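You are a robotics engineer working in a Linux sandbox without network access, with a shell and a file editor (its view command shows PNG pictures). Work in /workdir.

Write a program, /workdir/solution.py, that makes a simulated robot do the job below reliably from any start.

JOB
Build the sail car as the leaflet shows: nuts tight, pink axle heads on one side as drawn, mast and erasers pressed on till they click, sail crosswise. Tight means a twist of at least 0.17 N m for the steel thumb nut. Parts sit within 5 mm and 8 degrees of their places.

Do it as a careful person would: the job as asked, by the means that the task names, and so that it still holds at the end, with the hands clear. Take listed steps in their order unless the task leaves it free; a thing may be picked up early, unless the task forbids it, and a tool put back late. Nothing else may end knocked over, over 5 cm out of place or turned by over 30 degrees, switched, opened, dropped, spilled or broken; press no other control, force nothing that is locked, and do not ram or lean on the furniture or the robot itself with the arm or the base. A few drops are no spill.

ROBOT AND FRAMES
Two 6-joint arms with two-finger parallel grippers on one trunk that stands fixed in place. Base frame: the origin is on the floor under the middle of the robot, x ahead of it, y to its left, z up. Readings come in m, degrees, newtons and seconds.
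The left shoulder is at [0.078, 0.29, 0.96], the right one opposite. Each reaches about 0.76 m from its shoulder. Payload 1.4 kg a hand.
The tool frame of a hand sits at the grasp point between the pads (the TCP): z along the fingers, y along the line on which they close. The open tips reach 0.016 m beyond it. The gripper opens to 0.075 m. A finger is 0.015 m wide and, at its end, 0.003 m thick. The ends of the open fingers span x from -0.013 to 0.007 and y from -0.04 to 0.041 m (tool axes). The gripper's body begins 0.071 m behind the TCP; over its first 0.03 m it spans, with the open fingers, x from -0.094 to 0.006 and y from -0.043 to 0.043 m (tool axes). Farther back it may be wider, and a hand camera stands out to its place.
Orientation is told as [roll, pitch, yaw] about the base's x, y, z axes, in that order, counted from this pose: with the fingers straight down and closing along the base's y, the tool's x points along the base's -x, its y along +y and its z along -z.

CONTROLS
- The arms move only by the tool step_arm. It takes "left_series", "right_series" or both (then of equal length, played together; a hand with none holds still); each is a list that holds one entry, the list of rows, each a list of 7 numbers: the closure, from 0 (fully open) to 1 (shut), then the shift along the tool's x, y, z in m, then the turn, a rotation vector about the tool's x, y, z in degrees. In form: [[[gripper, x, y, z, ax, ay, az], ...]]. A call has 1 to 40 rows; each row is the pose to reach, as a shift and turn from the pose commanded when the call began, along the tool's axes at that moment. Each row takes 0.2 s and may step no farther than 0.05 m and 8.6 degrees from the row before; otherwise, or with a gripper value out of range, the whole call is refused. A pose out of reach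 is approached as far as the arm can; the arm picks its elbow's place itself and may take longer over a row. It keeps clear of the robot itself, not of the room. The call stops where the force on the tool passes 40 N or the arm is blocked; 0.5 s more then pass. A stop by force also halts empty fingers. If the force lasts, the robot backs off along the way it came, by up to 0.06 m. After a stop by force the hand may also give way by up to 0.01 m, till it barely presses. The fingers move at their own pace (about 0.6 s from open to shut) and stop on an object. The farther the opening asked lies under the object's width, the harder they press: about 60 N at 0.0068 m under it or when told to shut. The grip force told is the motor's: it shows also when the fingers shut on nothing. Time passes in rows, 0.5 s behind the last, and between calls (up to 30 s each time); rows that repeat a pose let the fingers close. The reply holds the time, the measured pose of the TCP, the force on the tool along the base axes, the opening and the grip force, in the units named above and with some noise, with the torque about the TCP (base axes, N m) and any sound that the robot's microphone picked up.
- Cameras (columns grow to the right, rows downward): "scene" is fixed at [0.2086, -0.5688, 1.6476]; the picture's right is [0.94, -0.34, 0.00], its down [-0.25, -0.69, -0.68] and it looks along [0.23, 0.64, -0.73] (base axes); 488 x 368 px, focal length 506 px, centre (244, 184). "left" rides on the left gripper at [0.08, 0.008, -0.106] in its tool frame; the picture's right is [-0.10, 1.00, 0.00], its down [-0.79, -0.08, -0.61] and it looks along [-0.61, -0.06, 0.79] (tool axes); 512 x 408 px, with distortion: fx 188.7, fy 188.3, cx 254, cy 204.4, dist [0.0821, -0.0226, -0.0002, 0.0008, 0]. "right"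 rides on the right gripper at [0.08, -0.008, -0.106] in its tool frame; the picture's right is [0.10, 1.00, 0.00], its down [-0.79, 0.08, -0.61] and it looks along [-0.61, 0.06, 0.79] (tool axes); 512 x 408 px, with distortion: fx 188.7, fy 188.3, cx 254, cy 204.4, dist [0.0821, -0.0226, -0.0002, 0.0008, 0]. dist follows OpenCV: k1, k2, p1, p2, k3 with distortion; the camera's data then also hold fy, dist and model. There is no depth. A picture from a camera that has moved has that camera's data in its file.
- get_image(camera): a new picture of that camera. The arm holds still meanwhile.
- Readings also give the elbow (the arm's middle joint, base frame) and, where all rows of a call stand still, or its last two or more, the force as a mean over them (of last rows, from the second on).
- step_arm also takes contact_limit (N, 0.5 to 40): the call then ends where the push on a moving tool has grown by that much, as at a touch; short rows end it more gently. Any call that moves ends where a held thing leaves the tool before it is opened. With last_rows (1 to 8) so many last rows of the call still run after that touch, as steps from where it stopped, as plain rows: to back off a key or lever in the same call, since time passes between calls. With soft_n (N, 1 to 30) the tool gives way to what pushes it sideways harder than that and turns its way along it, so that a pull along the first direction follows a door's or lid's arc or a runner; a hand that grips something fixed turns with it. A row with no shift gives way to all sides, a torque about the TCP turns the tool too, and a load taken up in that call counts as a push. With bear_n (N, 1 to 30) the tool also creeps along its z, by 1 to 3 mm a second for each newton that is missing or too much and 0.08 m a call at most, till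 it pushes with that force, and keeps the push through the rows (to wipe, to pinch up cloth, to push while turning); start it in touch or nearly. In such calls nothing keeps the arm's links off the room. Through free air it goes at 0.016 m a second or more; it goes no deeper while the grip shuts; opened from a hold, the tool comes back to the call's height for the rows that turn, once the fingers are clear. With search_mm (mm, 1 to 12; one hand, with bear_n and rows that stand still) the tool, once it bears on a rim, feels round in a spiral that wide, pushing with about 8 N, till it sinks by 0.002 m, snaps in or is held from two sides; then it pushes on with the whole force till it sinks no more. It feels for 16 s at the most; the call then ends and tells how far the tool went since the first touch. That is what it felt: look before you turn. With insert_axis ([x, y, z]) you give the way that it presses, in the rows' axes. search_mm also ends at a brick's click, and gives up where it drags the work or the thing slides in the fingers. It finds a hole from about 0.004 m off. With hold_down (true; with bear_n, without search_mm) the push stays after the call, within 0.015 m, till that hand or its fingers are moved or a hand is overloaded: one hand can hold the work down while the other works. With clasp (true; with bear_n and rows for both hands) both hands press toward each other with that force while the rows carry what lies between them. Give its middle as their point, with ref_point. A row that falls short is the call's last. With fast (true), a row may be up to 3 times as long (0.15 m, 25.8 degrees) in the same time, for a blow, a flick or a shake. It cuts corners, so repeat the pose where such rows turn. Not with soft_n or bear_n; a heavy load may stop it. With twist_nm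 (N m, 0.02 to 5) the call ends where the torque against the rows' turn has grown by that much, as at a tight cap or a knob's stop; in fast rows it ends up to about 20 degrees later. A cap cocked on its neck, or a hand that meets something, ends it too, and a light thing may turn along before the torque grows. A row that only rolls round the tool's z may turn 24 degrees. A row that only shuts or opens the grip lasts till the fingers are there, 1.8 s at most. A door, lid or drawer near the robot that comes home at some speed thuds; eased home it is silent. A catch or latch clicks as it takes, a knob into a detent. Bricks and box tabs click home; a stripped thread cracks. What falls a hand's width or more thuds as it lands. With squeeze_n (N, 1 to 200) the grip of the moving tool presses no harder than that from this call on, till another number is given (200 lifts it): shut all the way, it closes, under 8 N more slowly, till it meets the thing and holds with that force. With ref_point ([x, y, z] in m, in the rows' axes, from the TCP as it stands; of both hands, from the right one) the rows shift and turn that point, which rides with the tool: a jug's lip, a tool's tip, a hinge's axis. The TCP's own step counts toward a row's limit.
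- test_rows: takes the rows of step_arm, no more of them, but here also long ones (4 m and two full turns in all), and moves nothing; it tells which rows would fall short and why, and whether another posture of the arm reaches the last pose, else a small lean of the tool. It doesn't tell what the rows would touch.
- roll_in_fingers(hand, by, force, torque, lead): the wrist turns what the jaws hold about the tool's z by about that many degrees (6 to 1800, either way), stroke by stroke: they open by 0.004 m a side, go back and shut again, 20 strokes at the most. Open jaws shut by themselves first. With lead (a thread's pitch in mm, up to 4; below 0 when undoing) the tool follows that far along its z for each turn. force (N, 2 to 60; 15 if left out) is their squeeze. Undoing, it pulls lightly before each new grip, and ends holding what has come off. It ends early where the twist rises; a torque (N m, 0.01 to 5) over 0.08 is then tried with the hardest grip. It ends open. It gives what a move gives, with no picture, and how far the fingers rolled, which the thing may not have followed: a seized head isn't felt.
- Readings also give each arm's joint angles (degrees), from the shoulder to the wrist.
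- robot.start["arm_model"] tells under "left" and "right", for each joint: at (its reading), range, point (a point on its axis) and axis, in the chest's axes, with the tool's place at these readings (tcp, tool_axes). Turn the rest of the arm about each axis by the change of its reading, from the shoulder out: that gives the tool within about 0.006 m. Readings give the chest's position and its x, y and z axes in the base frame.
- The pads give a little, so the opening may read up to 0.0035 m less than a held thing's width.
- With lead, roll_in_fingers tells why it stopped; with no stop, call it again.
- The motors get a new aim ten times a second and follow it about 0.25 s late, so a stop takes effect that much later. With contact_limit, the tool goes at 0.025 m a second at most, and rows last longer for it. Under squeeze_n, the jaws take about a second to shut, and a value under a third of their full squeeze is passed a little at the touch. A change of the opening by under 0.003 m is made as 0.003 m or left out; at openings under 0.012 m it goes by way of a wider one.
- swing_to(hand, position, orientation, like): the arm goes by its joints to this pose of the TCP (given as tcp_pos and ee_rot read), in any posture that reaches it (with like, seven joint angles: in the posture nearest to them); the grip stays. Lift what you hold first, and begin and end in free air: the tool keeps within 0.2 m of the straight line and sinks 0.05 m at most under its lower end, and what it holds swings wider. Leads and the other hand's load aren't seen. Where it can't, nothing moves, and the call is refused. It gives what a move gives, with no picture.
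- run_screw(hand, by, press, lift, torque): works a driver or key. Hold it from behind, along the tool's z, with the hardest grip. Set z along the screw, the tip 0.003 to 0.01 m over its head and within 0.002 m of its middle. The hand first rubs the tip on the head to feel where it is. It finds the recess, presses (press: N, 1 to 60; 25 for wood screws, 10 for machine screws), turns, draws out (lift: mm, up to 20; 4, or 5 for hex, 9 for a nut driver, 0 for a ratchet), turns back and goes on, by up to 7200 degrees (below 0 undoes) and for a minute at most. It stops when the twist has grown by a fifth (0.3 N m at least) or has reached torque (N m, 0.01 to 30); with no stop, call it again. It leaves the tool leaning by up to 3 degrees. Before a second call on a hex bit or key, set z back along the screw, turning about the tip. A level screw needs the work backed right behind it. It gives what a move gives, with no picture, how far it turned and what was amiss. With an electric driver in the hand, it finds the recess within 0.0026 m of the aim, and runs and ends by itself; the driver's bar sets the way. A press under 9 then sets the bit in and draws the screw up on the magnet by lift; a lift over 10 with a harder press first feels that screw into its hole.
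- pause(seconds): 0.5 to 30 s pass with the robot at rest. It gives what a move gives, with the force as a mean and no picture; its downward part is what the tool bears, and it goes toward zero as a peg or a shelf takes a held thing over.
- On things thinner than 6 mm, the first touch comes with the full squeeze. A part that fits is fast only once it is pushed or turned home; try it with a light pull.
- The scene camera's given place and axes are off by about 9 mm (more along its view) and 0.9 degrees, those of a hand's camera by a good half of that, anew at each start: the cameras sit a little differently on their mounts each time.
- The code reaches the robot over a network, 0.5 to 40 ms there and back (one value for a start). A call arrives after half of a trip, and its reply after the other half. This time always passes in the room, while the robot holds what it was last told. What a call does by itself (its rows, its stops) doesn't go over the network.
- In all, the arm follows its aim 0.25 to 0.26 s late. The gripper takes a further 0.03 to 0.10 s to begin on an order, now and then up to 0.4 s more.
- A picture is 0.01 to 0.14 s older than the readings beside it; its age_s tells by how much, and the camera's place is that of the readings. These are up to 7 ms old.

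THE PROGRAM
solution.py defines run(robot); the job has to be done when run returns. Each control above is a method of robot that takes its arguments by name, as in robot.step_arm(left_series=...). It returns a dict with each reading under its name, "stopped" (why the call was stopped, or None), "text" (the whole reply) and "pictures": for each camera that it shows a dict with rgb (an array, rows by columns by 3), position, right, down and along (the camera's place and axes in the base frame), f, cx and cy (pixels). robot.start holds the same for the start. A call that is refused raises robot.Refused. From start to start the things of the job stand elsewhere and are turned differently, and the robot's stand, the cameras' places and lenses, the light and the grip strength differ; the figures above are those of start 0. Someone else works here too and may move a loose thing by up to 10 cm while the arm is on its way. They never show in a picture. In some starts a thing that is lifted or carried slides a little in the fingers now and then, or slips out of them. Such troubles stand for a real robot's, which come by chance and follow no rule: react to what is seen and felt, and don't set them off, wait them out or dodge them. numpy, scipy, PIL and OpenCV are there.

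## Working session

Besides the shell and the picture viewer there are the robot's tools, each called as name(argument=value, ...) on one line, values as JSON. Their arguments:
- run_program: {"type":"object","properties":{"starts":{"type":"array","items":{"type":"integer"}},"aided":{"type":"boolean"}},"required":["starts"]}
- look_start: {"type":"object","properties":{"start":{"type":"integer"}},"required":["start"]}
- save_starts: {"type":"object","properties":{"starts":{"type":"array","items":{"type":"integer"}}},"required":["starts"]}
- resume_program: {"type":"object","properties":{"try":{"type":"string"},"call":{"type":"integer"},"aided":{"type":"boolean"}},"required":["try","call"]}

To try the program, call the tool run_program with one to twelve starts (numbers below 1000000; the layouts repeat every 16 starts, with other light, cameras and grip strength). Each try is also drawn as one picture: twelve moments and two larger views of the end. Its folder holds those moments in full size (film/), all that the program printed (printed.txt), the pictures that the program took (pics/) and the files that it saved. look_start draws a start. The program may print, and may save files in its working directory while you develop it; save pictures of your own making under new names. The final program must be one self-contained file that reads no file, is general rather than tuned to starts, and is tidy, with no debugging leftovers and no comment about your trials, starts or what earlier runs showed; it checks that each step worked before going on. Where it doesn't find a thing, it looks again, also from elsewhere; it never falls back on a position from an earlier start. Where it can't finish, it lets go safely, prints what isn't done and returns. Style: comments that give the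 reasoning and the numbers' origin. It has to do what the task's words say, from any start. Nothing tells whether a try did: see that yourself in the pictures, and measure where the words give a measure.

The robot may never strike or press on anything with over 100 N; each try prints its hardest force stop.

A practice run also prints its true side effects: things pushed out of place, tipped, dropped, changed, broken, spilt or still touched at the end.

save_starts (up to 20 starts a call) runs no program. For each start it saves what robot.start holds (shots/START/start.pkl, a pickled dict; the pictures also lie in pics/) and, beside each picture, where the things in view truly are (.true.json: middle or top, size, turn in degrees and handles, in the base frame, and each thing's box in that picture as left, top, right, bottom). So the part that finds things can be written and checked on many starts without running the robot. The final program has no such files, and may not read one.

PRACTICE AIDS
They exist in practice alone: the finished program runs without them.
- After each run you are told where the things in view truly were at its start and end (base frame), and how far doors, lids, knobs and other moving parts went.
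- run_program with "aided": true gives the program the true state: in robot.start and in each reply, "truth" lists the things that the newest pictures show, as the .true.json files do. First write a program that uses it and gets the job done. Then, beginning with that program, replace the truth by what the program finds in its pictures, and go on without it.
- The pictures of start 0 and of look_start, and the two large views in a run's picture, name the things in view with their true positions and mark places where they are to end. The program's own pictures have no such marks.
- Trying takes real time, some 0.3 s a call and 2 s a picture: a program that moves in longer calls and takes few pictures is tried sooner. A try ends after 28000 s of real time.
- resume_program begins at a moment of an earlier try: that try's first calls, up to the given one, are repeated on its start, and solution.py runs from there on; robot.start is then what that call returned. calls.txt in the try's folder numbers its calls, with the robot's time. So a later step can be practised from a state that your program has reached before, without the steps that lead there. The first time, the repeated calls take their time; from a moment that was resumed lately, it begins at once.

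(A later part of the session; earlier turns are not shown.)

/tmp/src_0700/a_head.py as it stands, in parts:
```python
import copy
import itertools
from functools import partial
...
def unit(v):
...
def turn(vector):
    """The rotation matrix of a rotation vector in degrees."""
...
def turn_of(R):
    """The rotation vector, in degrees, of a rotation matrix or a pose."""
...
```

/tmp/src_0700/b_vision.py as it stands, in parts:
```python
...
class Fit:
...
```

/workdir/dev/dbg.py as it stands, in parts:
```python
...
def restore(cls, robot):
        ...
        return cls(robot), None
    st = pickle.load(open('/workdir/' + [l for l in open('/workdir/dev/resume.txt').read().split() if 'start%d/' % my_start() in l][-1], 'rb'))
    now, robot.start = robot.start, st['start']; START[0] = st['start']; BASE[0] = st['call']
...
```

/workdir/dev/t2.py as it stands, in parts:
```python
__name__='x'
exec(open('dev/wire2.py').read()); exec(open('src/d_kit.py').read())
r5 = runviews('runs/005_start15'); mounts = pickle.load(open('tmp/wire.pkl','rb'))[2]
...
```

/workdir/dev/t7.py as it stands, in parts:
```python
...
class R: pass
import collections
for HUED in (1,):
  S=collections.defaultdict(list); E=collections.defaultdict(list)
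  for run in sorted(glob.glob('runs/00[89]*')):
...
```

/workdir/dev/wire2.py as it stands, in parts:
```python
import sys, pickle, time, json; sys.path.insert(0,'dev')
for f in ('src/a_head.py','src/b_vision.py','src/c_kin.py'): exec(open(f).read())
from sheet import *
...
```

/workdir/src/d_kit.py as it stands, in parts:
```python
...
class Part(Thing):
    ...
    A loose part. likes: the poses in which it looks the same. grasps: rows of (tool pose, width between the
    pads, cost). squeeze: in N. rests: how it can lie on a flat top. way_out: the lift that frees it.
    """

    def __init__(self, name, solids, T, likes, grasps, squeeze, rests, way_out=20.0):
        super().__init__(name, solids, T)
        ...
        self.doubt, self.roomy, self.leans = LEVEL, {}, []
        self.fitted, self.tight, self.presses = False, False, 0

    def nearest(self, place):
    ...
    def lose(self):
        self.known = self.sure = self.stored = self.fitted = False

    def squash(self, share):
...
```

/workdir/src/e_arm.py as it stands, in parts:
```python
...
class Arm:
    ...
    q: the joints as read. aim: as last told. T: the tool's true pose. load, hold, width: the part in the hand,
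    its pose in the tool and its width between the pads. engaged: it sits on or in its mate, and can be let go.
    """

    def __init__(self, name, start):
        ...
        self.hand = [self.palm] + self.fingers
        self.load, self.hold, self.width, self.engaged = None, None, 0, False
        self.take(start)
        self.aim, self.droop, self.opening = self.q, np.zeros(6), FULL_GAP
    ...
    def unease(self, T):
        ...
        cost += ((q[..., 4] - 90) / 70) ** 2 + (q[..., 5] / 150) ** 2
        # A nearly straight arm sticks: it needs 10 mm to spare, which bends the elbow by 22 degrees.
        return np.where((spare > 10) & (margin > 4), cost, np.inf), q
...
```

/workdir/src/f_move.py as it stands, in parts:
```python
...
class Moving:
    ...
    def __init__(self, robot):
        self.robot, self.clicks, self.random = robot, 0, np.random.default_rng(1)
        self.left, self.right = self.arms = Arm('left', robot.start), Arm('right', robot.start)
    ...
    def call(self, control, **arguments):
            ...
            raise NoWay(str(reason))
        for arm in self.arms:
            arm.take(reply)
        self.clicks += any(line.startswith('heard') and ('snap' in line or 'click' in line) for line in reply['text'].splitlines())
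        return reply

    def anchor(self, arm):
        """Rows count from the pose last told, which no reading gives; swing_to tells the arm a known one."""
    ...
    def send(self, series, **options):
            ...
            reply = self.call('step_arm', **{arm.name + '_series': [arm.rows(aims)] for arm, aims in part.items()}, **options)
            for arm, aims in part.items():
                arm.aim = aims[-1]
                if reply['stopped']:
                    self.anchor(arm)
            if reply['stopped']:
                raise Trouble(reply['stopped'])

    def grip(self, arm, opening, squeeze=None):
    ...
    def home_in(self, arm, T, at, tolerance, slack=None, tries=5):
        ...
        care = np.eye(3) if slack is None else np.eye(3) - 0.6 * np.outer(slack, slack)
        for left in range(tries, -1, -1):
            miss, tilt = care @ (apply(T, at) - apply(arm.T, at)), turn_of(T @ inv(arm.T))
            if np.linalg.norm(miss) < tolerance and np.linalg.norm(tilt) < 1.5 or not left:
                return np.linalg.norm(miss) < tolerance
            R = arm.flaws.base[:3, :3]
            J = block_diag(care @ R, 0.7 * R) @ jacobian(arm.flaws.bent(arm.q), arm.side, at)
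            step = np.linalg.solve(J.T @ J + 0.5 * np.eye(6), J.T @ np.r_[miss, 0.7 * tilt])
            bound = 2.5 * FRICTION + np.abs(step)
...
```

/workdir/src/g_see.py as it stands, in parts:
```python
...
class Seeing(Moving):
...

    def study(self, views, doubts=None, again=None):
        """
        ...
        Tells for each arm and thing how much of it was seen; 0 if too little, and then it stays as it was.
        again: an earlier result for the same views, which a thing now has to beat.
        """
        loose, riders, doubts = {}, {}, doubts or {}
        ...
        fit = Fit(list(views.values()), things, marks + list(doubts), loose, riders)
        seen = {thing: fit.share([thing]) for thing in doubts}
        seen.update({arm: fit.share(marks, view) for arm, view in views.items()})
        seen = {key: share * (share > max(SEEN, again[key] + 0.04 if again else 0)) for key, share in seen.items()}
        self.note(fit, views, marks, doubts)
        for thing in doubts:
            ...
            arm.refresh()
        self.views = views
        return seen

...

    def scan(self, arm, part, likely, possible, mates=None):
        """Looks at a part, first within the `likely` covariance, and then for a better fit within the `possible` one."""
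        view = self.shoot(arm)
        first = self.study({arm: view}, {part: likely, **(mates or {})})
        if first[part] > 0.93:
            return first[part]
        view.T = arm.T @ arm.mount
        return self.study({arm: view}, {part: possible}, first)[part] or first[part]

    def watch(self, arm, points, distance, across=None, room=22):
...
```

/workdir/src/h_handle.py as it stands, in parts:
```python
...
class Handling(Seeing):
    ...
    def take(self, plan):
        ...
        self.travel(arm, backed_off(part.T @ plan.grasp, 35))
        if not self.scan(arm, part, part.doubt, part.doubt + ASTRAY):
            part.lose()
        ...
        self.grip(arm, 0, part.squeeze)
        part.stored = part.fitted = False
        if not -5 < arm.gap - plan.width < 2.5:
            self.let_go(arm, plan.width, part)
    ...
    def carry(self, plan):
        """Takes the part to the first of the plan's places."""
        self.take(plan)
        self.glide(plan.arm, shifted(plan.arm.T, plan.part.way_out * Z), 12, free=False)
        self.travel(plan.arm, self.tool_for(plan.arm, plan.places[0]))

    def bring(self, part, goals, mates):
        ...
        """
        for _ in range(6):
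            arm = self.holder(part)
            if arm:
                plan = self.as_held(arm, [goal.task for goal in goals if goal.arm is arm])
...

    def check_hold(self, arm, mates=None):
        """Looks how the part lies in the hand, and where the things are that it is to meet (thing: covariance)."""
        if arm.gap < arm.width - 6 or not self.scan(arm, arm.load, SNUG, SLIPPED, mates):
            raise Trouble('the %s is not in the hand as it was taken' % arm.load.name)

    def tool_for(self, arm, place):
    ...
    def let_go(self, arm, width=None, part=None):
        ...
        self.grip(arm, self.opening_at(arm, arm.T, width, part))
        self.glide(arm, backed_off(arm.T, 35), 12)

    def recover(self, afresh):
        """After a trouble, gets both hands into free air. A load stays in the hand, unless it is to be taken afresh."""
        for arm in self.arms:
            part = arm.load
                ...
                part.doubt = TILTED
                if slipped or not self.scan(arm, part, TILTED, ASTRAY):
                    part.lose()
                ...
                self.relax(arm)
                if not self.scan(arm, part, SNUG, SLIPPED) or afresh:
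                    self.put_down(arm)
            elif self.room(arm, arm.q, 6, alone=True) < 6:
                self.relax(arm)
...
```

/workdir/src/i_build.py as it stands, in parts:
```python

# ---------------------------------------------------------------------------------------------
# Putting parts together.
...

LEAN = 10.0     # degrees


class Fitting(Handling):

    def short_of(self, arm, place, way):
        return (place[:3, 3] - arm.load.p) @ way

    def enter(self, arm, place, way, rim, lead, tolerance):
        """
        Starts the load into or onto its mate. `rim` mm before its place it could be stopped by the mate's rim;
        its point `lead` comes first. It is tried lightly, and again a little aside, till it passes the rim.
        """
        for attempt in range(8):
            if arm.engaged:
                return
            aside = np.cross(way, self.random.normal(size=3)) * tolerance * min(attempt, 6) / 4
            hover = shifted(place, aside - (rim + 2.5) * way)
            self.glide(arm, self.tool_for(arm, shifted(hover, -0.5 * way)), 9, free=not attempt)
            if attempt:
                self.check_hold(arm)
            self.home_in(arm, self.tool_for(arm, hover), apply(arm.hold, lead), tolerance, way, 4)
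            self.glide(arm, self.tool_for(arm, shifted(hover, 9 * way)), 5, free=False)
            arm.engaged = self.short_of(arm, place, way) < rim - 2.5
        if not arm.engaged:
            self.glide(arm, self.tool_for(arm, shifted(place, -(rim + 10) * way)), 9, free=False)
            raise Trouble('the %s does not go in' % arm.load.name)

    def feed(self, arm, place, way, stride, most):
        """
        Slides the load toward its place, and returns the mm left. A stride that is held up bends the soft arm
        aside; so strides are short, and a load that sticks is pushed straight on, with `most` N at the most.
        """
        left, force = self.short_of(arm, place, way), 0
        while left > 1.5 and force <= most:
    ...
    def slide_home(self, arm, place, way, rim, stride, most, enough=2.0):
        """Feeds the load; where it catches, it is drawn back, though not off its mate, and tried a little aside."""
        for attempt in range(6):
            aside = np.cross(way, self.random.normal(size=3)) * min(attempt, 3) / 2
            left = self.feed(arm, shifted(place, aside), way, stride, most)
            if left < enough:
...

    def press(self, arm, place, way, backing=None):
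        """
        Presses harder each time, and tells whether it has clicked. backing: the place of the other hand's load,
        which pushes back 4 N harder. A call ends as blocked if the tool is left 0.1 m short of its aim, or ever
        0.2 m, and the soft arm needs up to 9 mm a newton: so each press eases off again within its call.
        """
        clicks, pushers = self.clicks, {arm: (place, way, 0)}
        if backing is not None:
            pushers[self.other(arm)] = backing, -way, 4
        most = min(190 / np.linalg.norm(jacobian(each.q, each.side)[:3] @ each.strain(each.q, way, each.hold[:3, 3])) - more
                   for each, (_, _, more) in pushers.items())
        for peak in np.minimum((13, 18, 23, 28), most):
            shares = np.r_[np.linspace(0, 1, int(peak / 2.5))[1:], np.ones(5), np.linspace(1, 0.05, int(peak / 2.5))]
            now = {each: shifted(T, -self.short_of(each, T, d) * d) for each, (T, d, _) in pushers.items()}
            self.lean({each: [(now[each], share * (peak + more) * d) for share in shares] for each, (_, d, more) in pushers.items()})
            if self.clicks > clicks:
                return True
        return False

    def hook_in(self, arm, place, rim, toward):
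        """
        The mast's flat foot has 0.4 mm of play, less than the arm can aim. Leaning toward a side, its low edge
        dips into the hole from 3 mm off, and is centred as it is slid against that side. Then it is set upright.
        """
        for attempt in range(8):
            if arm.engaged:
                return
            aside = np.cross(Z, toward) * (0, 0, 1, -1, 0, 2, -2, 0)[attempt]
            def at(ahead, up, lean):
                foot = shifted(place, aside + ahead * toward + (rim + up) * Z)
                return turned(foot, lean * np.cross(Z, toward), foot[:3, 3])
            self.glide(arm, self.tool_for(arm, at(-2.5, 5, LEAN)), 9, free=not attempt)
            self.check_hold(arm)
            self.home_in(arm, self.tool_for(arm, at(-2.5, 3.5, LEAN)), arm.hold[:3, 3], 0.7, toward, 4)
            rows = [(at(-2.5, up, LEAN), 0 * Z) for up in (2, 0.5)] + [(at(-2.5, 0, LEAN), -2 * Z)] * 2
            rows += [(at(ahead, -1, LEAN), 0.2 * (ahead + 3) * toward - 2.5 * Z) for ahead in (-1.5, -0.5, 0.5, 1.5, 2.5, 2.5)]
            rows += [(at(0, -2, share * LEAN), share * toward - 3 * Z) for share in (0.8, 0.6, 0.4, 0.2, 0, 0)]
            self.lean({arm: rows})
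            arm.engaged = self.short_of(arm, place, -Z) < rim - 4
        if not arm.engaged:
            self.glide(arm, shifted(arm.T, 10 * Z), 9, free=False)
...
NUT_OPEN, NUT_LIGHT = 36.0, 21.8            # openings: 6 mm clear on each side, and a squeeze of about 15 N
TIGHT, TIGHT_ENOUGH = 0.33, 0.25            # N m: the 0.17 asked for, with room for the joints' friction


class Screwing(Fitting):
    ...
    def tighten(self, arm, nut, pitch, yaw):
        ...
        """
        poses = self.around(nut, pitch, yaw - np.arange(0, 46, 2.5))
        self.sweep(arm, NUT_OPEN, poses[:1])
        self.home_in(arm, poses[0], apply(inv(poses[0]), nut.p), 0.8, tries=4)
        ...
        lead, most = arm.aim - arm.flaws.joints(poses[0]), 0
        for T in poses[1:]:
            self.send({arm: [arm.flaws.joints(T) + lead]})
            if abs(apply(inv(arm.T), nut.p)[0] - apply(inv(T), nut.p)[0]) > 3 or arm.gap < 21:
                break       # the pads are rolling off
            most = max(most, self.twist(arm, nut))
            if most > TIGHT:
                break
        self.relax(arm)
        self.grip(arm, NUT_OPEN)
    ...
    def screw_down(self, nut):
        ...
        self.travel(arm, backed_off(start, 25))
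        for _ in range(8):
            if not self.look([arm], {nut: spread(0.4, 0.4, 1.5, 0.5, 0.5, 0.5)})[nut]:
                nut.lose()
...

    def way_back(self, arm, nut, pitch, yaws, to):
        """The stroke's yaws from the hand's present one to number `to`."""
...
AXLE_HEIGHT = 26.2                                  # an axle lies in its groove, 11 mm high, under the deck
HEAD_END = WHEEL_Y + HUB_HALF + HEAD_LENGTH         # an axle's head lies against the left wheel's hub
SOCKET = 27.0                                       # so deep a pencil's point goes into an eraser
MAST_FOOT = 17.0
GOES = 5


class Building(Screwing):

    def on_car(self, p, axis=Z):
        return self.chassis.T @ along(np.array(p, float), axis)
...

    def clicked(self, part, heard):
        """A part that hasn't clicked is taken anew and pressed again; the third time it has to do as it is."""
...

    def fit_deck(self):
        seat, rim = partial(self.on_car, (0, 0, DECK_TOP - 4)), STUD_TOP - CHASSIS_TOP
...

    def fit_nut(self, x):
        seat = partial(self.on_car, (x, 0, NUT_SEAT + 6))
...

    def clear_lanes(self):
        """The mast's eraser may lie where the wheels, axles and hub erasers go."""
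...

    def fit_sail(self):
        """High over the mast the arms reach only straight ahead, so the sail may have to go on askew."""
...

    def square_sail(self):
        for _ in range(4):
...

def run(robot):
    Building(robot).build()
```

View /workdir/tmp/a.jpg

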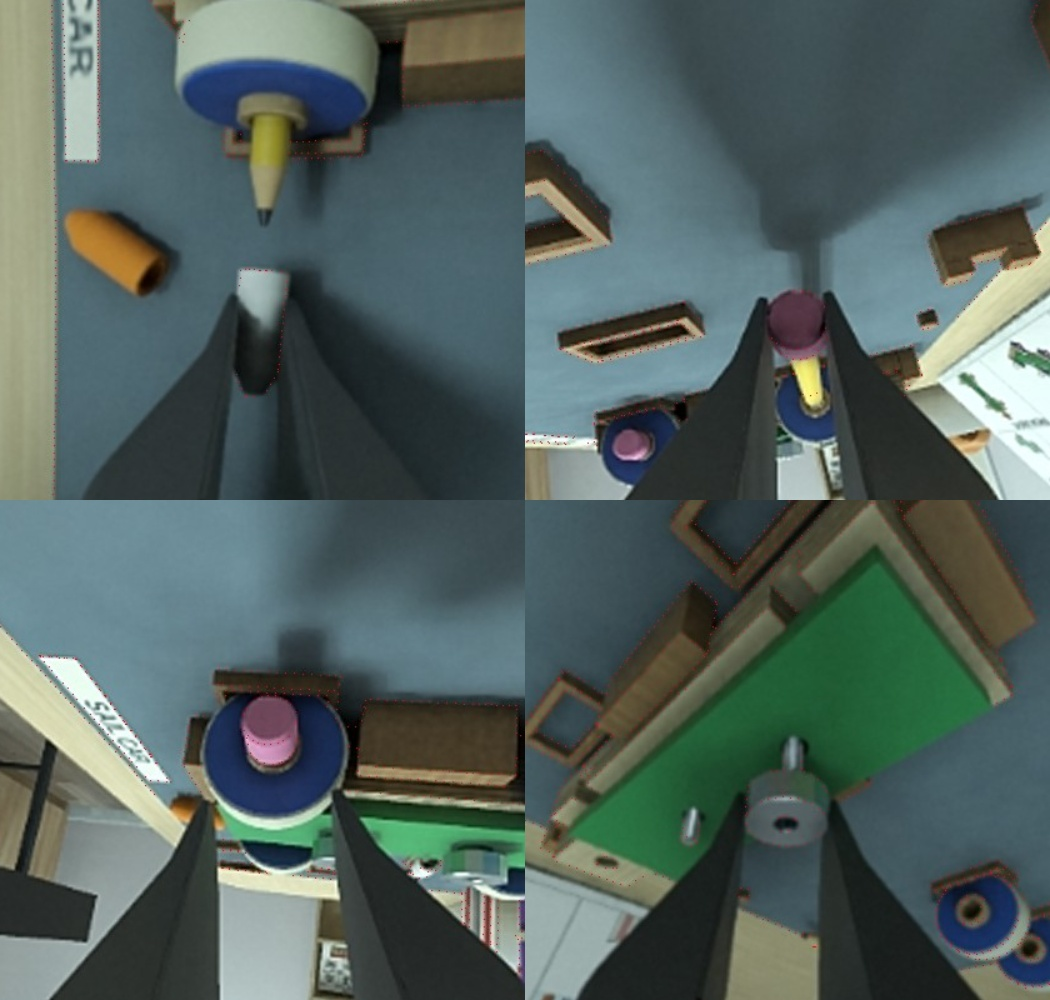

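```bash
cd /workdir; cat dev/tools.py; cp -r src /tmp/src_0745; cat > /tmp/ed1.py <<'E'
import sys; sys.path.insert(0,'/workdir/dev')
from tools import *
# ---- kit
edit('src/d_kit.py',
("""    pads, cost). squeeze: in N. rests: how it can lie on a flat top. way_out: the lift that frees it.
""","""    pads, cost). squeeze: in N. rests: how it can lie on a flat top. way_out: the lift that frees it.
    It is known once it has been seen, and sure once from close by. It is fitted when it has been seen in its
    place on the car, and fast when it has been screwed tight or has clicked.
"""),
("""        self.fitted, self.tight, self.presses = False, False, 0
""","""        self.fitted = self.fast = False
"""),
("""        self.known = self.sure = self.stored = self.fitted = False
""","""        self.known = self.sure = self.fitted = self.fast
        self.stored = False
"""))
# ---- arm
edit('src/e_arm.py',
("""        self.load, self.hold, self.width, self.engaged = None, None, 0, False
""","""        self.load, self.hold, self.width, self.engaged, self.shunned = None, None, 0, False, []
"""),
("""its pose in the tool and its width between the pads. engaged: it sits on or in its mate, and can be let go.
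""","""its pose in the tool and its width between the pads. engaged: it sits on or in its mate, and can be let go.
    shunned: the postures in which the present step has gone wrong.
"""),
("""        # A nearly straight arm""","""        for posture in self.shunned:
            cost += 3 * np.exp(-(((q - posture) / [8, 8, 12, 15, 15, 25]) ** 2).sum(-1))
        # A nearly straight arm"""))
# ---- move
edit('src/f_move.py',
("self.robot, self.clicks, self.random = robot, 0, np.random.default_rng(1)","self.robot, self.random = robot, np.random.default_rng(1)"),
("""        for arm in self.arms:
            arm.take(reply)
        self.clicks += any(line.startswith('heard') and ('snap' in line or 'click' in line) for line in reply['text'].splitlines())
""","""        sounds = ' '.join(line for line in reply['text'].splitlines() if line.startswith('heard'))
        for arm in self.arms:
            arm.take(reply)
            if arm.engaged and arm.load in [*self.hubs, self.mast, self.cap] and ('snap' in sounds or 'click' in sounds):
                arm.load.fast = True
"""),
("""            for arm, aims in part.items():
                arm.aim = aims[-1]
                if reply['stopped']:
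                    self.anchor(arm)
            if reply['stopped']:
                raise Trouble(reply['stopped'])
""","""            stopped = reply['stopped'] or 'out of reach' in reply['text'] and 'a pose was out of reach'
            for arm, aims in part.items():
                arm.aim = aims[-1]
                if stopped:
                    self.anchor(arm)
            if stopped:
                raise Trouble(stopped)
"""),
("""        for left in range(tries, -1, -1):
            miss, tilt = care @ (apply(T, at) - apply(arm.T, at)), turn_of(T @ inv(arm.T))
            if np.linalg.norm(miss) < tolerance and np.linalg.norm(tilt) < 1.5 or not left:
                return np.linalg.norm(miss) < tolerance
""","""        for left in range(tries, -1, -1):
            miss, tilt = care @ (apply(T, at) - apply(arm.T, at)), turn_of(T @ inv(arm.T))
            if not left and np.linalg.norm(miss) > tolerance + 4:
                raise Trouble('something holds the %s hand up' % arm.name)
            if not left or np.linalg.norm(miss) < tolerance and np.linalg.norm(tilt) < 1.5:
                return
"""))
# ---- see
edit('src/g_see.py',
("def study(self, views, doubts=None, again=None):","def study(self, views, doubts=None, again=False):"),
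("""        again: an earlier result for the same views, which a thing now has to beat.
""","""        again: the views have just been studied. Of many guesses one often does better by chance, by up to 0.2.
"""),
("""        seen = {thing: fit.share([thing]) for thing in doubts}
        seen.update({arm: fit.share(marks, view) for arm, view in views.items()})
        seen = {key: share * (share > max(SEEN, again[key] + 0.04 if again else 0)) for key, share in seen.items()}
""","""        shares = {thing: fit.share([thing]) for thing in doubts}
        shares.update({arm: fit.share(marks, view) for arm, view in views.items()})
        seen = {key: share * (share > max(SEEN, self.shares[key] + 0.2 if again else 0)) for key, share in shares.items()}
"""),
("        self.views = views\n","        self.views, self.shares = views, shares\n"),
("""    def scan(self, arm, part, likely, possible, mates=None):
        \"\"\"Looks at a part, first within the `likely` covariance, and then for a better fit within the `possible` one.\"\"\"
        view = self.shoot(arm)
        first = self.study({arm: view}, {part: likely, **(mates or {})})
        if first[part] > 0.93:
            return first[part]
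        view.T = arm.T @ arm.mount
        return self.study({arm: view}, {part: possible}, first)[part] or first[part]
""","""    def scan(self, arms, part, likely, possible, mates=None):
        \"\"\"Looks at a part, first within the `likely` covariance, and then for a better fit within the `possible` one.\"\"\"
        seen = self.look(arms, {part: likely, **(mates or {})})
        if seen[part] < 0.75:
            for arm, view in self.views.items():
                view.T = arm.T @ arm.mount
            seen[part] = self.study(self.views, {part: possible}, again=True)[part] or seen[part]
        return seen
"""))
# ---- handle
edit('src/h_handle.py',
("if not self.scan(arm, part, part.doubt, part.doubt + ASTRAY):","if not self.scan([arm], part, part.doubt, part.doubt + ASTRAY)[part] and not part.fast:"),
("        part.stored = part.fitted = False\n","        part.stored = False\n"),
("""        self.take(plan)
        self.glide(plan.arm, shifted(plan.arm.T, plan.part.way_out * Z), 12, free=False)
""","""        self.take(plan)
        plan.part.fitted = False
        self.glide(plan.arm, shifted(plan.arm.T, plan.part.way_out * Z), 12, free=False)
"""),
("""        for _ in range(6):
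            arm = self.holder(part)
""","""        for arm in self.arms:
            if arm.load not in (None, part):
                self.put_down(arm)
        for _ in range(6):
            arm = self.holder(part)
"""),
("""    def check_hold(self, arm, mates=None):
        \"\"\"Looks how the part lies in the hand, and where the things are that it is to meet (thing: covariance).\"\"\"
        if arm.gap < arm.width - 6 or not self.scan(arm, arm.load, SNUG, SLIPPED, mates):
            raise Trouble('the %s is not in the hand as it was taken' % arm.load.name)
""","""    def check_hold(self, arm, mates=None, witness=False):
        \"\"\"
        Looks how the part lies in the hand, and where the things are that it is to meet (thing: covariance).
        The hand's own camera hardly sees a slide along its view, and the fingers may shade the part;
        so where there is doubt the other hand looks too, from the side.
        \"\"\"
        part, other = arm.load, self.other(arm)
        if arm.gap < arm.width - 6:
            raise Trouble('the %s has slipped out of the fingers' % part.name)
        if not witness and self.scan([arm], part, SNUG, SLIPPED, mates)[part]:
            return
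        try:
            if not other.load:
                self.watch(other, [part.centre], 170, [part.centre - (arm.T @ arm.mount)[:3, 3], arm.T[:3, 1] / 9])
        except NoWay:
            self.scan([arm], part, SNUG, SLIPPED, mates)
        else:
            self.scan(self.arms, part, 4 * SNUG, SLIPPED, mates)
            self.park(other)
"""),
("if slipped or not self.scan(arm, part, TILTED, ASTRAY):","if slipped or not self.scan([arm], part, TILTED, ASTRAY)[part]:"),
("""                if not self.scan(arm, part, SNUG, SLIPPED) or afresh:
                    self.put_down(arm)
""","""                self.scan([arm], part, SNUG, SLIPPED)
"""),
("""                self.glide(arm, backed_off(arm.T, 35), 12)
""","""                self.glide(arm, backed_off(arm.T, 35), 12)
        for arm in self.arms:
            if arm.load and afresh:
                self.put_down(arm)
"""))
E
grep -n "self.glide(arm, backed_off(arm.T, 35), 12)" src/h_handle.py
```

```text
def edit(path, *pairs):
    s=open(path).read()
    for a,b in pairs:
        assert s.count(a)==1,(path,s.count(a),a)
        s=s.replace(a,b)
    open(path,'w').write(s)
def between(path, a, b, new):
    s=open(path).read(); i=s.index(a); j=s.index(b,i) if b else len(s)
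    open(path,'w').write(s[:i]+new+s[j:])
304:        self.glide(arm, backed_off(arm.T, 35), 12)
324:                self.glide(arm, backed_off(arm.T, 35), 12)
```

```bash
cd /workdir; python - <<'E'
s=open('/tmp/ed1.py').read()
s=s.replace("[part.centre - (arm.T @ arm.mount)[:3, 3], arm.T[:3, 1] / 9]","[part.centre - (arm.T @ arm.mount)[:3, 3]]")
s=s.replace('''("""                self.glide(arm, backed_off(arm.T, 35), 12)
""","""                self.glide(arm, backed_off(arm.T, 35), 12)
''','''("""FULL_GAP))
                self.glide(arm, backed_off(arm.T, 35), 12)
""","""FULL_GAP))
                self.glide(arm, backed_off(arm.T, 35), 12)
''')
open('/tmp/ed1.py','w').write(s)
E
python /tmp/ed1.py && cat > /tmp/ed2.py <<'E'
import sys; sys.path.insert(0,'/workdir/dev')
from tools import *
P='src/i_build.py'
between(P,'LEAN = 10.0','    def feed(','''LEAN = 10.0     # degrees


class Fitting(Handling):

    def short_of(self, arm, place, way):
        return (place[:3, 3] - arm.load.p) @ way

    def asides(self, arm, way, size):
        """Shifts across the way to try one after the other: none, then to and fro along the pads, then across them."""
        u = unit(np.cross(way, arm.T[:3, 1]))
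        return [size * (a * u + b * np.cross(way, u)) for a, b in ((0, 0), (1, 0), (-1, 0), (0, 1), (0, -1), (2, 0), (-2, 0))]

    def enter(self, arm, place, way, rim, lead, tolerance):
        """
        Starts the load into or onto its mate. `rim` mm before its place it could be stopped by the mate's rim;
        its point `lead` comes first. It is tried lightly, and again a little aside, till it passes the rim.
        """
        for attempt, aside in enumerate([0 * Z] + self.asides(arm, way, 1.5 * tolerance)):
            if arm.engaged:
                return
            hover = shifted(place, aside - (rim + 2.5) * way)
            if attempt:
                self.glide(arm, self.tool_for(arm, shifted(hover, -2 * way)), 9, free=False)
                self.check_hold(arm, witness=attempt == 1)
            self.glide(arm, self.tool_for(arm, shifted(hover, -0.5 * way)), 9)
            self.home_in(arm, self.tool_for(arm, hover), apply(arm.hold, lead), tolerance, way, 4)
            self.glide(arm, self.tool_for(arm, shifted(hover, 9 * way)), 5, free=False)
            arm.engaged = self.short_of(arm, place, way) < rim - 2.5
        if not arm.engaged:
            self.glide(arm, self.tool_for(arm, shifted(place, -(rim + 10) * way)), 9, free=False)
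            raise Trouble('the %s does not go in' % arm.load.name)

''')
edit(P,("""        for attempt in range(6):
            aside = np.cross(way, self.random.normal(size=3)) * min(attempt, 3) / 2
""","""        for attempt, aside in enumerate(self.asides(arm, way, 1.5)):
"""))
between(P,'    def press(','# ------','''    def press(self, arm, place, way, backing=None):
        """
        Presses harder each time, till it clicks. backing: the place of the other hand's load, which pushes back
        4 N harder. A call ends as blocked if the tool is left 0.1 m short of its aim, or ever 0.2 m, and the
        soft arm needs up to 9 mm a newton: so each press eases off again within its call.
        """
        pushers = {arm: (place, way, 0)}
        if backing is not None:
            pushers[self.other(arm)] = backing, -way, 4
        most = min(190 / np.linalg.norm(jacobian(each.q, each.side)[:3] @ each.strain(each.q, way, each.hold[:3, 3])) - more
                   for each, (_, _, more) in pushers.items())
        for peak in np.minimum((15, 20, 25, 30), most):
            if arm.load.fast:
                return
            shares = np.r_[np.linspace(0, 1, int(peak / 2.5))[1:], np.ones(5), np.linspace(1, 0.05, int(peak / 2.5))]
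            now = {each: shifted(T, -self.short_of(each, T, d) * d) for each, (T, d, _) in pushers.items()}
            self.lean({each: [(now[each], share * (peak + more) * d) for share in shares] for each, (_, d, more) in pushers.items()})

    def hook_in(self, part, seat, rim, foot, peg, way=None):
        """
        The mast in its hole and a nut on its stud have 0.5 mm of play, less than the arm can aim. But with the
        part leaning, the peg's edge dips into the hole from 3 mm off, and is centred as it is slid against the
        hole's side. Then the part is set upright. foot: its lowest point. peg: 1 if it is the peg, -1 if the hole.
        """
        def at(toward, shift, up, lean):
            T = shifted(part.nearest(seat()) if self.holder(part) else seat(), shift + (rim + up) * Z)
            return turned(T, lean * np.cross(Z, toward), apply(T, foot))

        goals, mates = [], {self.chassis: CRADLED}
        for arm, side in itertools.product(self.arms, (1, -1)):
            toward = side * unit((seat()[:3, 3] - apply(arm.flaws.base, ROOT * [1, arm.side, 1])) * [1, 1, 0])
            goals.append(Stay(arm, part, [at(toward, 0, 8, LEAN), seat()], way))
        plan = self.bring(part, goals, mates)
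        arm, toward = plan.arm, unit(plan.places[0][:3, 2] * [1, 1, 0])
        for attempt, aside in enumerate(np.outer((0, 0, 2, -2), np.cross(Z, toward))):
            start, slide = aside - 3 * peg * toward, peg * toward
            self.glide(arm, self.tool_for(arm, at(toward, start, 5, LEAN)), 9, free=not attempt)
            if attempt:
                self.check_hold(arm, mates, witness=attempt == 1)
            self.home_in(arm, self.tool_for(arm, at(toward, start, 3.5, LEAN)), apply(arm.hold, foot), 0.8, toward, 4)
            rows = [(at(toward, start, up, LEAN), 0 * Z) for up in (2, 0.5)] + [(at(toward, start, 0, LEAN), -2 * Z)] * 2
            rows += [(at(toward, start + far * slide, -1, LEAN), 0.2 * far * slide - 2.5 * Z) for far in (1, 2, 3, 4, 5, 5.5, 5.5)]
            rows += [(at(toward, aside, -2, share * LEAN), share * slide - 3 * Z) for share in (0.8, 0.6, 0.4, 0.2, 0, 0)]
            self.lean({arm: rows})
            arm.engaged = self.short_of(arm, seat(), -Z) < rim - 3.5
            if arm.engaged:
                return arm
        self.glide(arm, shifted(arm.T, 10 * Z), 9, free=False)
        raise Trouble('the %s does not find its way in' % part.name)

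    def confirm(self, arm, part, place, mates=None):
        """Looks whether a part that has been let go sits in its place."""
        part.T, part.doubt = place, spread(1, 1, 1, 1.5, 1.5, 1.5)
        seen = self.scan([arm], part, spread(1.5, 1.5, 1.5, 2, 2, 2), spread(4, 4, 4, 6, 6, 6), mates)[part]
        part.fitted = part.fast or bool(seen) and sits(part, place)
        if not seen:
            part.lose()
        if not part.fitted:
            raise Trouble('the %s has not stayed in its place' % part.name)


''')
edit(P,("LEAN = 10.0     # degrees\n",'''def sits(part, place):
    """Whether the part is well within the job's 5 mm and 8 degrees of its place."""
    miss = offset(part.nearest(place), part.T)
    return np.linalg.norm(miss[:3]) < 3.5 and np.linalg.norm(miss[3:]) < 6


LEAN = 10.0     # degrees
'''))
# nuts
edit(P,("""        poses = self.around(nut, pitch, yaw - np.arange(0, 46, 2.5))
""","""        poses, step = self.around(nut, pitch, yaw - np.arange(0, 46, 2.5)), 0
"""),
("""        for T in poses[1:]:
            self.send({arm: [arm.flaws.joints(T) + lead]})
""","""        while step < (len(poses) - 2 if most > LOOSE else 6) and most < TIGHT:
            step += 2 if most < 0.2 else 1
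            T = poses[step]
            self.send({arm: [arm.flaws.joints(T) + lead]})
"""),
("""            if most > TIGHT:
                break
        self.relax(arm)""","""        self.relax(arm)"""),
("TIGHT, TIGHT_ENOUGH = 0.33, 0.25            # N m: the 0.17 asked for, with room for the joints' friction\n",
 "TIGHT, TIGHT_ENOUGH = 0.33, 0.25            # N m: the 0.17 asked for, with room for the joints' friction\nLOOSE = 0.12                                # N m: friction alone shows as less than this\n"))
between(P,'        for _ in range(8):\n            if not self.look([arm], {nut','    def way_back','''        for _ in range(10):
            if not self.look([arm], {nut: spread(0.4, 0.4, 1.5, 0.5, 0.5, 0.5)})[nut]:
                nut.lose()
                raise Trouble('the nut is not on its stud')
            nut.T, stroke = pose(nut.p), yaws[0] - yaws[-1]
            if not twists or twists[-1] < LOOSE:
                # The picture tells the height to half a turn. Too many turns do no harm: the light grip just slips.
                left = 360 * (nut.p[2] - NUT_SEAT + 1)
                for _ in range(int(np.ceil(np.clip(left, 250, 1300) / stroke))):
                    self.sweep(arm, NUT_OPEN, self.around(nut, pitch, self.way_back(arm, nut, pitch, yaws, 0)), squeeze_n=200.0)
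                    self.sweep(arm, NUT_LIGHT, self.around(nut, pitch, yaws))
                    nut.T = pose(nut.p - Z * np.clip(stroke / 360, 0, nut.p[2] - NUT_SEAT))
                if left > 1500:
                    self.grip(arm, NUT_OPEN)
                    continue
            self.sweep(arm, NUT_OPEN, self.around(nut, pitch, self.way_back(arm, nut, pitch, yaws, middle)))
            twists.append(self.tighten(arm, nut, pitch, yaws[middle]))
            if twists[-1] > TIGHT or sum(twist > TIGHT_ENOUGH for twist in twists) > 1:
                break
        else:
            raise Trouble('the nut does not come tight')
        self.glide(arm, backed_off(arm.T, 35), 12)
        self.confirm(arm, nut, self.chassis.T @ pose((np.sign(nut.p[0]) * STUD_X, 0, NUT_SEAT)))
        nut.fast = True

''')
edit(P,("HEAD_END = WHEEL_Y + HUB_HALF + HEAD_LENGTH         # an axle's head lies against the left wheel's hub",
        "HEAD_END = 35 + 2 * HUB_HALF + HEAD_LENGTH          # chassis, left wheel and the axle's head lie against each other"))
between(P,'    def clicked(','    def fit_deck','''    def snap(self, arm, place, way, backing=None):
        """Slides an eraser onto its pencil and presses it home; with the pencil in it, it can be gripped harder."""
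        self.enter(arm, place, way, SOCKET, 0 * Z, 1.2)
        self.slide_home(arm, place, way, SOCKET, 8, 2, 8)
        self.grip(arm, 0, FIRM)
        self.press(arm, place, way, backing)

''')
between(P,'    def fit_nut(','    def clear_lanes','''    def fit_nut(self, number):
        seat = partial(self.on_car, ((-STUD_X, STUD_X)[number], 0, NUT_SEAT + 6))
        if not any(nut.fast or self.holder(nut) for nut in self.nuts):
            self.nuts.sort(key=lambda nut: np.linalg.norm(nut.p - seat()[:3, 3]))
        nut = self.nuts[number]
        if not self.begun(nut, seat(), -Z, 6):
            arm = self.hook_in(nut, seat, 6, -NUT_HEIGHT / 2 * Z, -1)
            self.let_go(arm)
            self.confirm(arm, nut, nut.nearest(seat()))
        self.screw_down(nut)

''')
between(P,'    def clear_lanes','    def fit_sail','''    def lanes_clear(self):
        return self.lanes_tried or self.cap.known and not in_lanes(apply(self.cap.T, self.cap.wire)).any()

    def clear_lanes(self):
        """The mast's eraser may lie where the wheels, axles and hub erasers go."""
        if self.holder(self.cap):
            self.put_down(self.holder(self.cap))
        else:
            top = self.on_car((MAST_X, 0, MAST_FOOT + MAST_LENGTH - SOCKET))
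            plan = self.detour(self.cap, self.stays(self.cap, [shifted(top, (SOCKET + 10) * Z), top], -Z))
            if plan:
                self.go_round(plan)
            self.lanes_tried = True

    def fit_wheel(self, wheel, x, side):
        """
        The hub passes the chassis by 1.7 mm and the tyre its frame by 2.4 mm. So the wheel comes down farther out
        till the hub is beside the chassis, 8.5 mm over its place, and goes inward there, just above the frame.
        """
        def at(out, up):
            place = along((x, side * (WHEEL_Y + out), WHEEL_RADIUS + up), Y)
            return wheel.nearest(place) if self.holder(wheel) else place

        wheel.fitted = not self.holder(wheel) and sits(wheel, at(0, 0))
        if wheel.fitted:
            return
        arm = self.bring(wheel, self.stays(wheel, [at(4, 22), at(0, 0)]), {}).arm
        self.glide(arm, self.tool_for(arm, at(4, 9)), 7, free=False)
        for out in (-0.3, 1.5, -2, 3, -4):
            self.glide(arm, self.tool_for(arm, at(out, 9)), 5, free=False)
            self.home_in(arm, self.tool_for(arm, at(out, 9)), arm.hold[:3, 3], 1.2, Z, 2)
            if self.feed(arm, at(out, 0), -Z, 12, 0) < 2.5:
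                self.let_go(arm)
                return self.confirm(arm, wheel, wheel.nearest(at(0, 0)))
        self.glide(arm, self.tool_for(arm, at(2, 25)), 9, free=False)
        raise Trouble('the wheel does not go down into its frame')

    def fit_axle(self, axle, x, near, far):
        """A wheel that the axle drags along is cocked by its frame and locks on it; so the right hand holds the far one."""
        seat, rim = partial(self.on_car, (x, HEAD_END, AXLE_HEIGHT), -Y), AXLE_LENGTH - HEAD_LENGTH + 1.5
        arm, place = self.approach(axle, seat, -Y, rim, 12, {self.chassis: CRADLED}, arms=[self.left])
        self.regrip(far, far.T, None, [self.right])
        if not arm.engaged:
            self.check_hold(arm, {near: spread(1, 1, 0.3, 1, 1, 1)}, witness=True)
        self.enter(arm, place, place[:3, 2], rim, AXLE_LENGTH * Z, 1.5)
        self.slide_home(arm, place, place[:3, 2], rim, 15, 4, 3)
        for each, part, T in ((self.right, far, far.T), (arm, axle, place)):
            self.let_go(each)
            self.confirm(each, part, T)

    def fit_hub(self, hub, axle):
        """The left hand holds the axle's head, and first pushes it home, so that the right wheel leaves room."""
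        def seat():
            return axle.T @ pose((AXLE_LENGTH - SOCKET) * Z)

        arm = self.approach(hub, seat, -axle.axis, SOCKET, 14, {}, True, [self.right])[0]
        self.regrip(axle, axle.T, axle.axis, [self.left])
        self.lean({self.left: [(axle.T, force * axle.axis) for force in (2, 4, 6, 6, 6, 4, 2)]})
        home, place = axle.T, hub.nearest(seat())
        self.snap(arm, place, -place[:3, 2], home)
        self.let_go(arm)
        self.let_go(self.left)
        self.confirm(self.left, axle, home)
        self.confirm(arm, hub, place)

    def fit_mast(self):
        seat, rim = partial(self.on_car, (MAST_X, 0, MAST_FOOT)), CHASSIS_TOP - MAST_FOOT
        if self.begun(self.mast, seat(), -Z, rim):
            arm = self.regrip(self.mast, seat(), -Z, self.arms)
        else:
            arm = self.hook_in(self.mast, seat, rim, 0 * Z, 1, -Z)
        place = self.mast.nearest(seat())
        self.feed(arm, place, -Z, 8, 2)
        self.press(arm, place, -Z)
        self.let_go(arm)
        self.confirm(arm, self.mast, place)

''')
between(P,'    def square_sail','def run(robot)','''    def sail_askew(self):
        return (offset(self.on_mast(0), self.sail.T)[5] + 90) % 180 - 90

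    def square_sail(self):
        yaw = self.sail_askew()
        goals = [goal for end in (0, 180 * np.sign(yaw)) for goal in self.stays(
            self.sail, [self.on_mast(COLLAR_TOP, each) for each in np.linspace(yaw, end, 4)])]
        plan = self.match(self.stays(self.sail, [self.sail.T]), goals)
        if not plan:
            raise NoWay('no hand can turn the sail')
        self.take(plan)
        plan.arm.engaged = True
        self.swivel(plan.arm, plan.places[-1])

    def fit_cap(self):
        seat = partial(self.on_mast, MAST_LENGTH - SOCKET)
        arm, place = self.approach(self.cap, seat, -Z, SOCKET, 12, {self.mast: hinged(self.mast, self.mast.p, 0.3, 0.5)}, True)
        self.snap(arm, place, -self.mast.axis)
        self.let_go(arm)
        self.confirm(arm, self.cap, place, {self.sail: spread(0.5, 0.5, 0.5, 0.5, 0.5, 5)})

    def steps(self):
        """Each step's name, whether it is done, and how to do it."""
        ends = list(enumerate(((-AXLE_X, 'rear'), (AXLE_X, 'front'))))
        yield 'finding the kit', all(arm.flaws.fixes for arm in self.arms), self.survey
        yield 'the deck', self.deck.fitted, self.fit_deck
        for i, (_, end) in ends:
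            yield 'the %s nut' % end, self.nuts[i].fast, partial(self.fit_nut, i)
        yield 'making room', self.lanes_clear(), self.clear_lanes
        for wheel, ((side, name), (_, (x, end))) in zip(self.wheels, itertools.product(((1, 'left'), (-1, 'right')), ends[::-1])):
            yield 'the %s %s wheel' % (name, end), wheel.fitted, partial(self.fit_wheel, wheel, x, side)
        for i, (x, end) in ends:
            yield 'the %s axle' % end, self.axles[i].fitted, partial(self.fit_axle, self.axles[i], x, *self.wheels[1 - i::2])
        for i, (_, end) in ends:
            yield 'the %s hub eraser' % end, self.hubs[1 - i].fast, partial(self.fit_hub, self.hubs[1 - i], self.axles[i])
        yield 'the mast', self.mast.fast, self.fit_mast
        yield 'the sail', self.sail.fitted, self.fit_sail
        yield 'the sail crosswise', self.sail.fitted and abs(self.sail_askew()) < 3.5, self.square_sail
        yield 'the mast eraser', self.cap.fast, self.fit_cap

    def undone(self):
        return [(name, step) for name, done, step in self.steps() if not done]

    def attempt(self, name, step, troubled, go):
        """One go at a step; after a trouble the hands are first got clear. Tells whether there is a new trouble."""
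        try:
            if troubled:
                self.recover(go % 3 == 2)
            # A part whose place isn't known may be in the way.
            for part in self.parts:
                if step != self.survey and not any(arm.load for arm in self.arms):
                    self.seek(part)
            step()
        except Trouble as trouble:
            print('At %s: %s.' % (name, trouble))
            for arm in self.arms:
                arm.shunned += [arm.q] * bool(np.abs(arm.q - PARKED).max() > 5)
            return True
        for arm in self.arms:
            arm.shunned = []
        return False

    def build(self):
        """Always does the first step that isn't done, so a part that has come out of its place is put back."""
        goes, troubled = collections.Counter(), False
        while self.undone():
            name, step = self.undone()[0]
            goes[name] += 1
            if goes[name] > GOES:
                break
            troubled = self.attempt(name, step, troubled, goes[name] - 1)
        for _ in range(3):
            try:
                self.recover(True)
                for arm in self.arms:
                    self.park(arm)
                break
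            except Trouble as trouble:
                print('While clearing away: %s.' % trouble)
        print('Not done: %s.' % ', '.join(name for name, _ in self.undone()) if self.undone() else 'The sail car is built.')


''')
edit(P,("GOES = 5\n","FIRM = 35.0                                         # N; the pads hold about as much lengthwise as they squeeze\nGOES = 6\n"),
("class Building(Screwing):\n","class Building(Screwing):\n    lanes_tried = False\n"))
edit('src/a_head.py',("import copy\n","import collections\nimport copy\n"))
E
python /tmp/ed2.py; cat dev/mock.py
```

```text
"""Kinematic dry run: perfect arm, no pictures."""
exec(open('/workdir/dev/lib.py').read())
class R:
    class Refused(Exception): pass
    def __init__(s, n): s.start = pickle.load(open(f'/workdir/shots/{n}/start.pkl', 'rb'))
def true_pose(n, t, part):
    c = board_of(n, t['centre'])
    if part.name == 'nut':
        if t['tilt'] < 5 or t['tilt'] > 175:
            return along(c, -Z if n == 13 and c[2] < 0 else Z)
        return pose(c, spin(1, -t['tilt']))
    yaw = CAPYAW[n]; d = np.array([np.cos(np.radians(yaw)), np.sin(np.radians(yaw)), 0])
    if n == 13: d = unit(d - 0.35 * Z)
    return along(c - 18.5 * d, d)
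CAPYAW = [169, -24, 65, -29, 159, 3, 20, 162, 158, 156, -32, -7, 90, 14, 121, 73]
class Mock(Building):
    t = 0
    def send(s, series, **o):
        s.t += 0.5 + 0.2 * max(map(len, series.values()))
        for arm, aims in series.items():
            arm.aim = arm.q = aims[-1]
            arm.gap = max(arm.opening, s.width) if arm.opening < s.width else arm.opening
            arm.refresh()
    width = 0
    def look(s, arms, doubts=None): return {k: True for k in list(arms) + list(doubts or {})}
    def scan(s, *a): return 1
    def survey(s): pass
    def check_hold(s, arm, mates=None): pass
    def seek(s, part): pass
    def press(s, arm, place, way, backing=None):
        print('    press deg/N', np.abs(arm.strain(arm.q, way, arm.hold[:3, 3])).max().round(2), backing is not None and np.abs(s.left.strain(s.left.q, way, s.left.hold[:3, 3])).max().round(2))
        s.clicks += 1; return True
    def hook_in(s, arm, place, rim, toward): arm.engaged = True; s.glide(arm, s.tool_for(arm, place)); print('    toward', toward)
    def tighten(s, *a): return 0.4
    def best_stroke(s, nut):
        o = super().best_stroke(nut); s.width = 23.6; print('    stroke', o[0].name, o[1], o[2][0] - o[2][-1]); return o
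    def take(s, plan):
        s.width = plan.width
        p = plan.part
        if VERBOSE: print('    %s %s cost %.1f src z%s dst z%s at %s q%s' % (p.name, plan.arm.name, plan.cost, np.round((p.T @ plan.like @ plan.grasp)[:3, 2], 2), np.round((plan.places[-1] @ plan.grasp)[:3, 2], 2), np.round(plan.places[-1][:3, 3]), np.round(plan.arm.flaws.joints(plan.places[-1] @ plan.grasp))), 'g', np.round(plan.grasp[:3, 3]))
        super().take(plan)
def mock(n):
    c = Mock(R(n))
    for a in c.arms:
        a.flaws.chest = inv(pose(np.r_[CENTRE[n], .751] * 1000)) @ a.chest; a.q = a.aim = PARKED; a.refresh()
    for part, t in zip(c.nuts + [c.cap], truth(n, 'nut') + truth(n, 'orange')):
        part.T = true_pose(n, t, part); part.known = part.sure = True
    return c
VERBOSE = True
if __name__ == '__main__':
    only = sys.argv[2].split(',') if len(sys.argv) > 2 else None
    for n in eval(sys.argv[1]):
        c = mock(n); print('LAYOUT', n, CENTRE[n])
        for name, step in c.steps():
            t0, s0 = time.process_time(), c.t
            VERBOSE = not only or any(w in name for w in only)
            try: step()
            except Trouble as t:
                print('  FAIL', name, t)
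                for a in c.arms: a.load = None; a.q = a.aim = PARKED; a.refresh()
            if VERBOSE: print('  %s cpu %.1f sim %.0f' % (name, time.process_time() - t0, c.t - s0))
        print('total cpu %.0f sim %.0f' % (time.process_time(), c.t))
```

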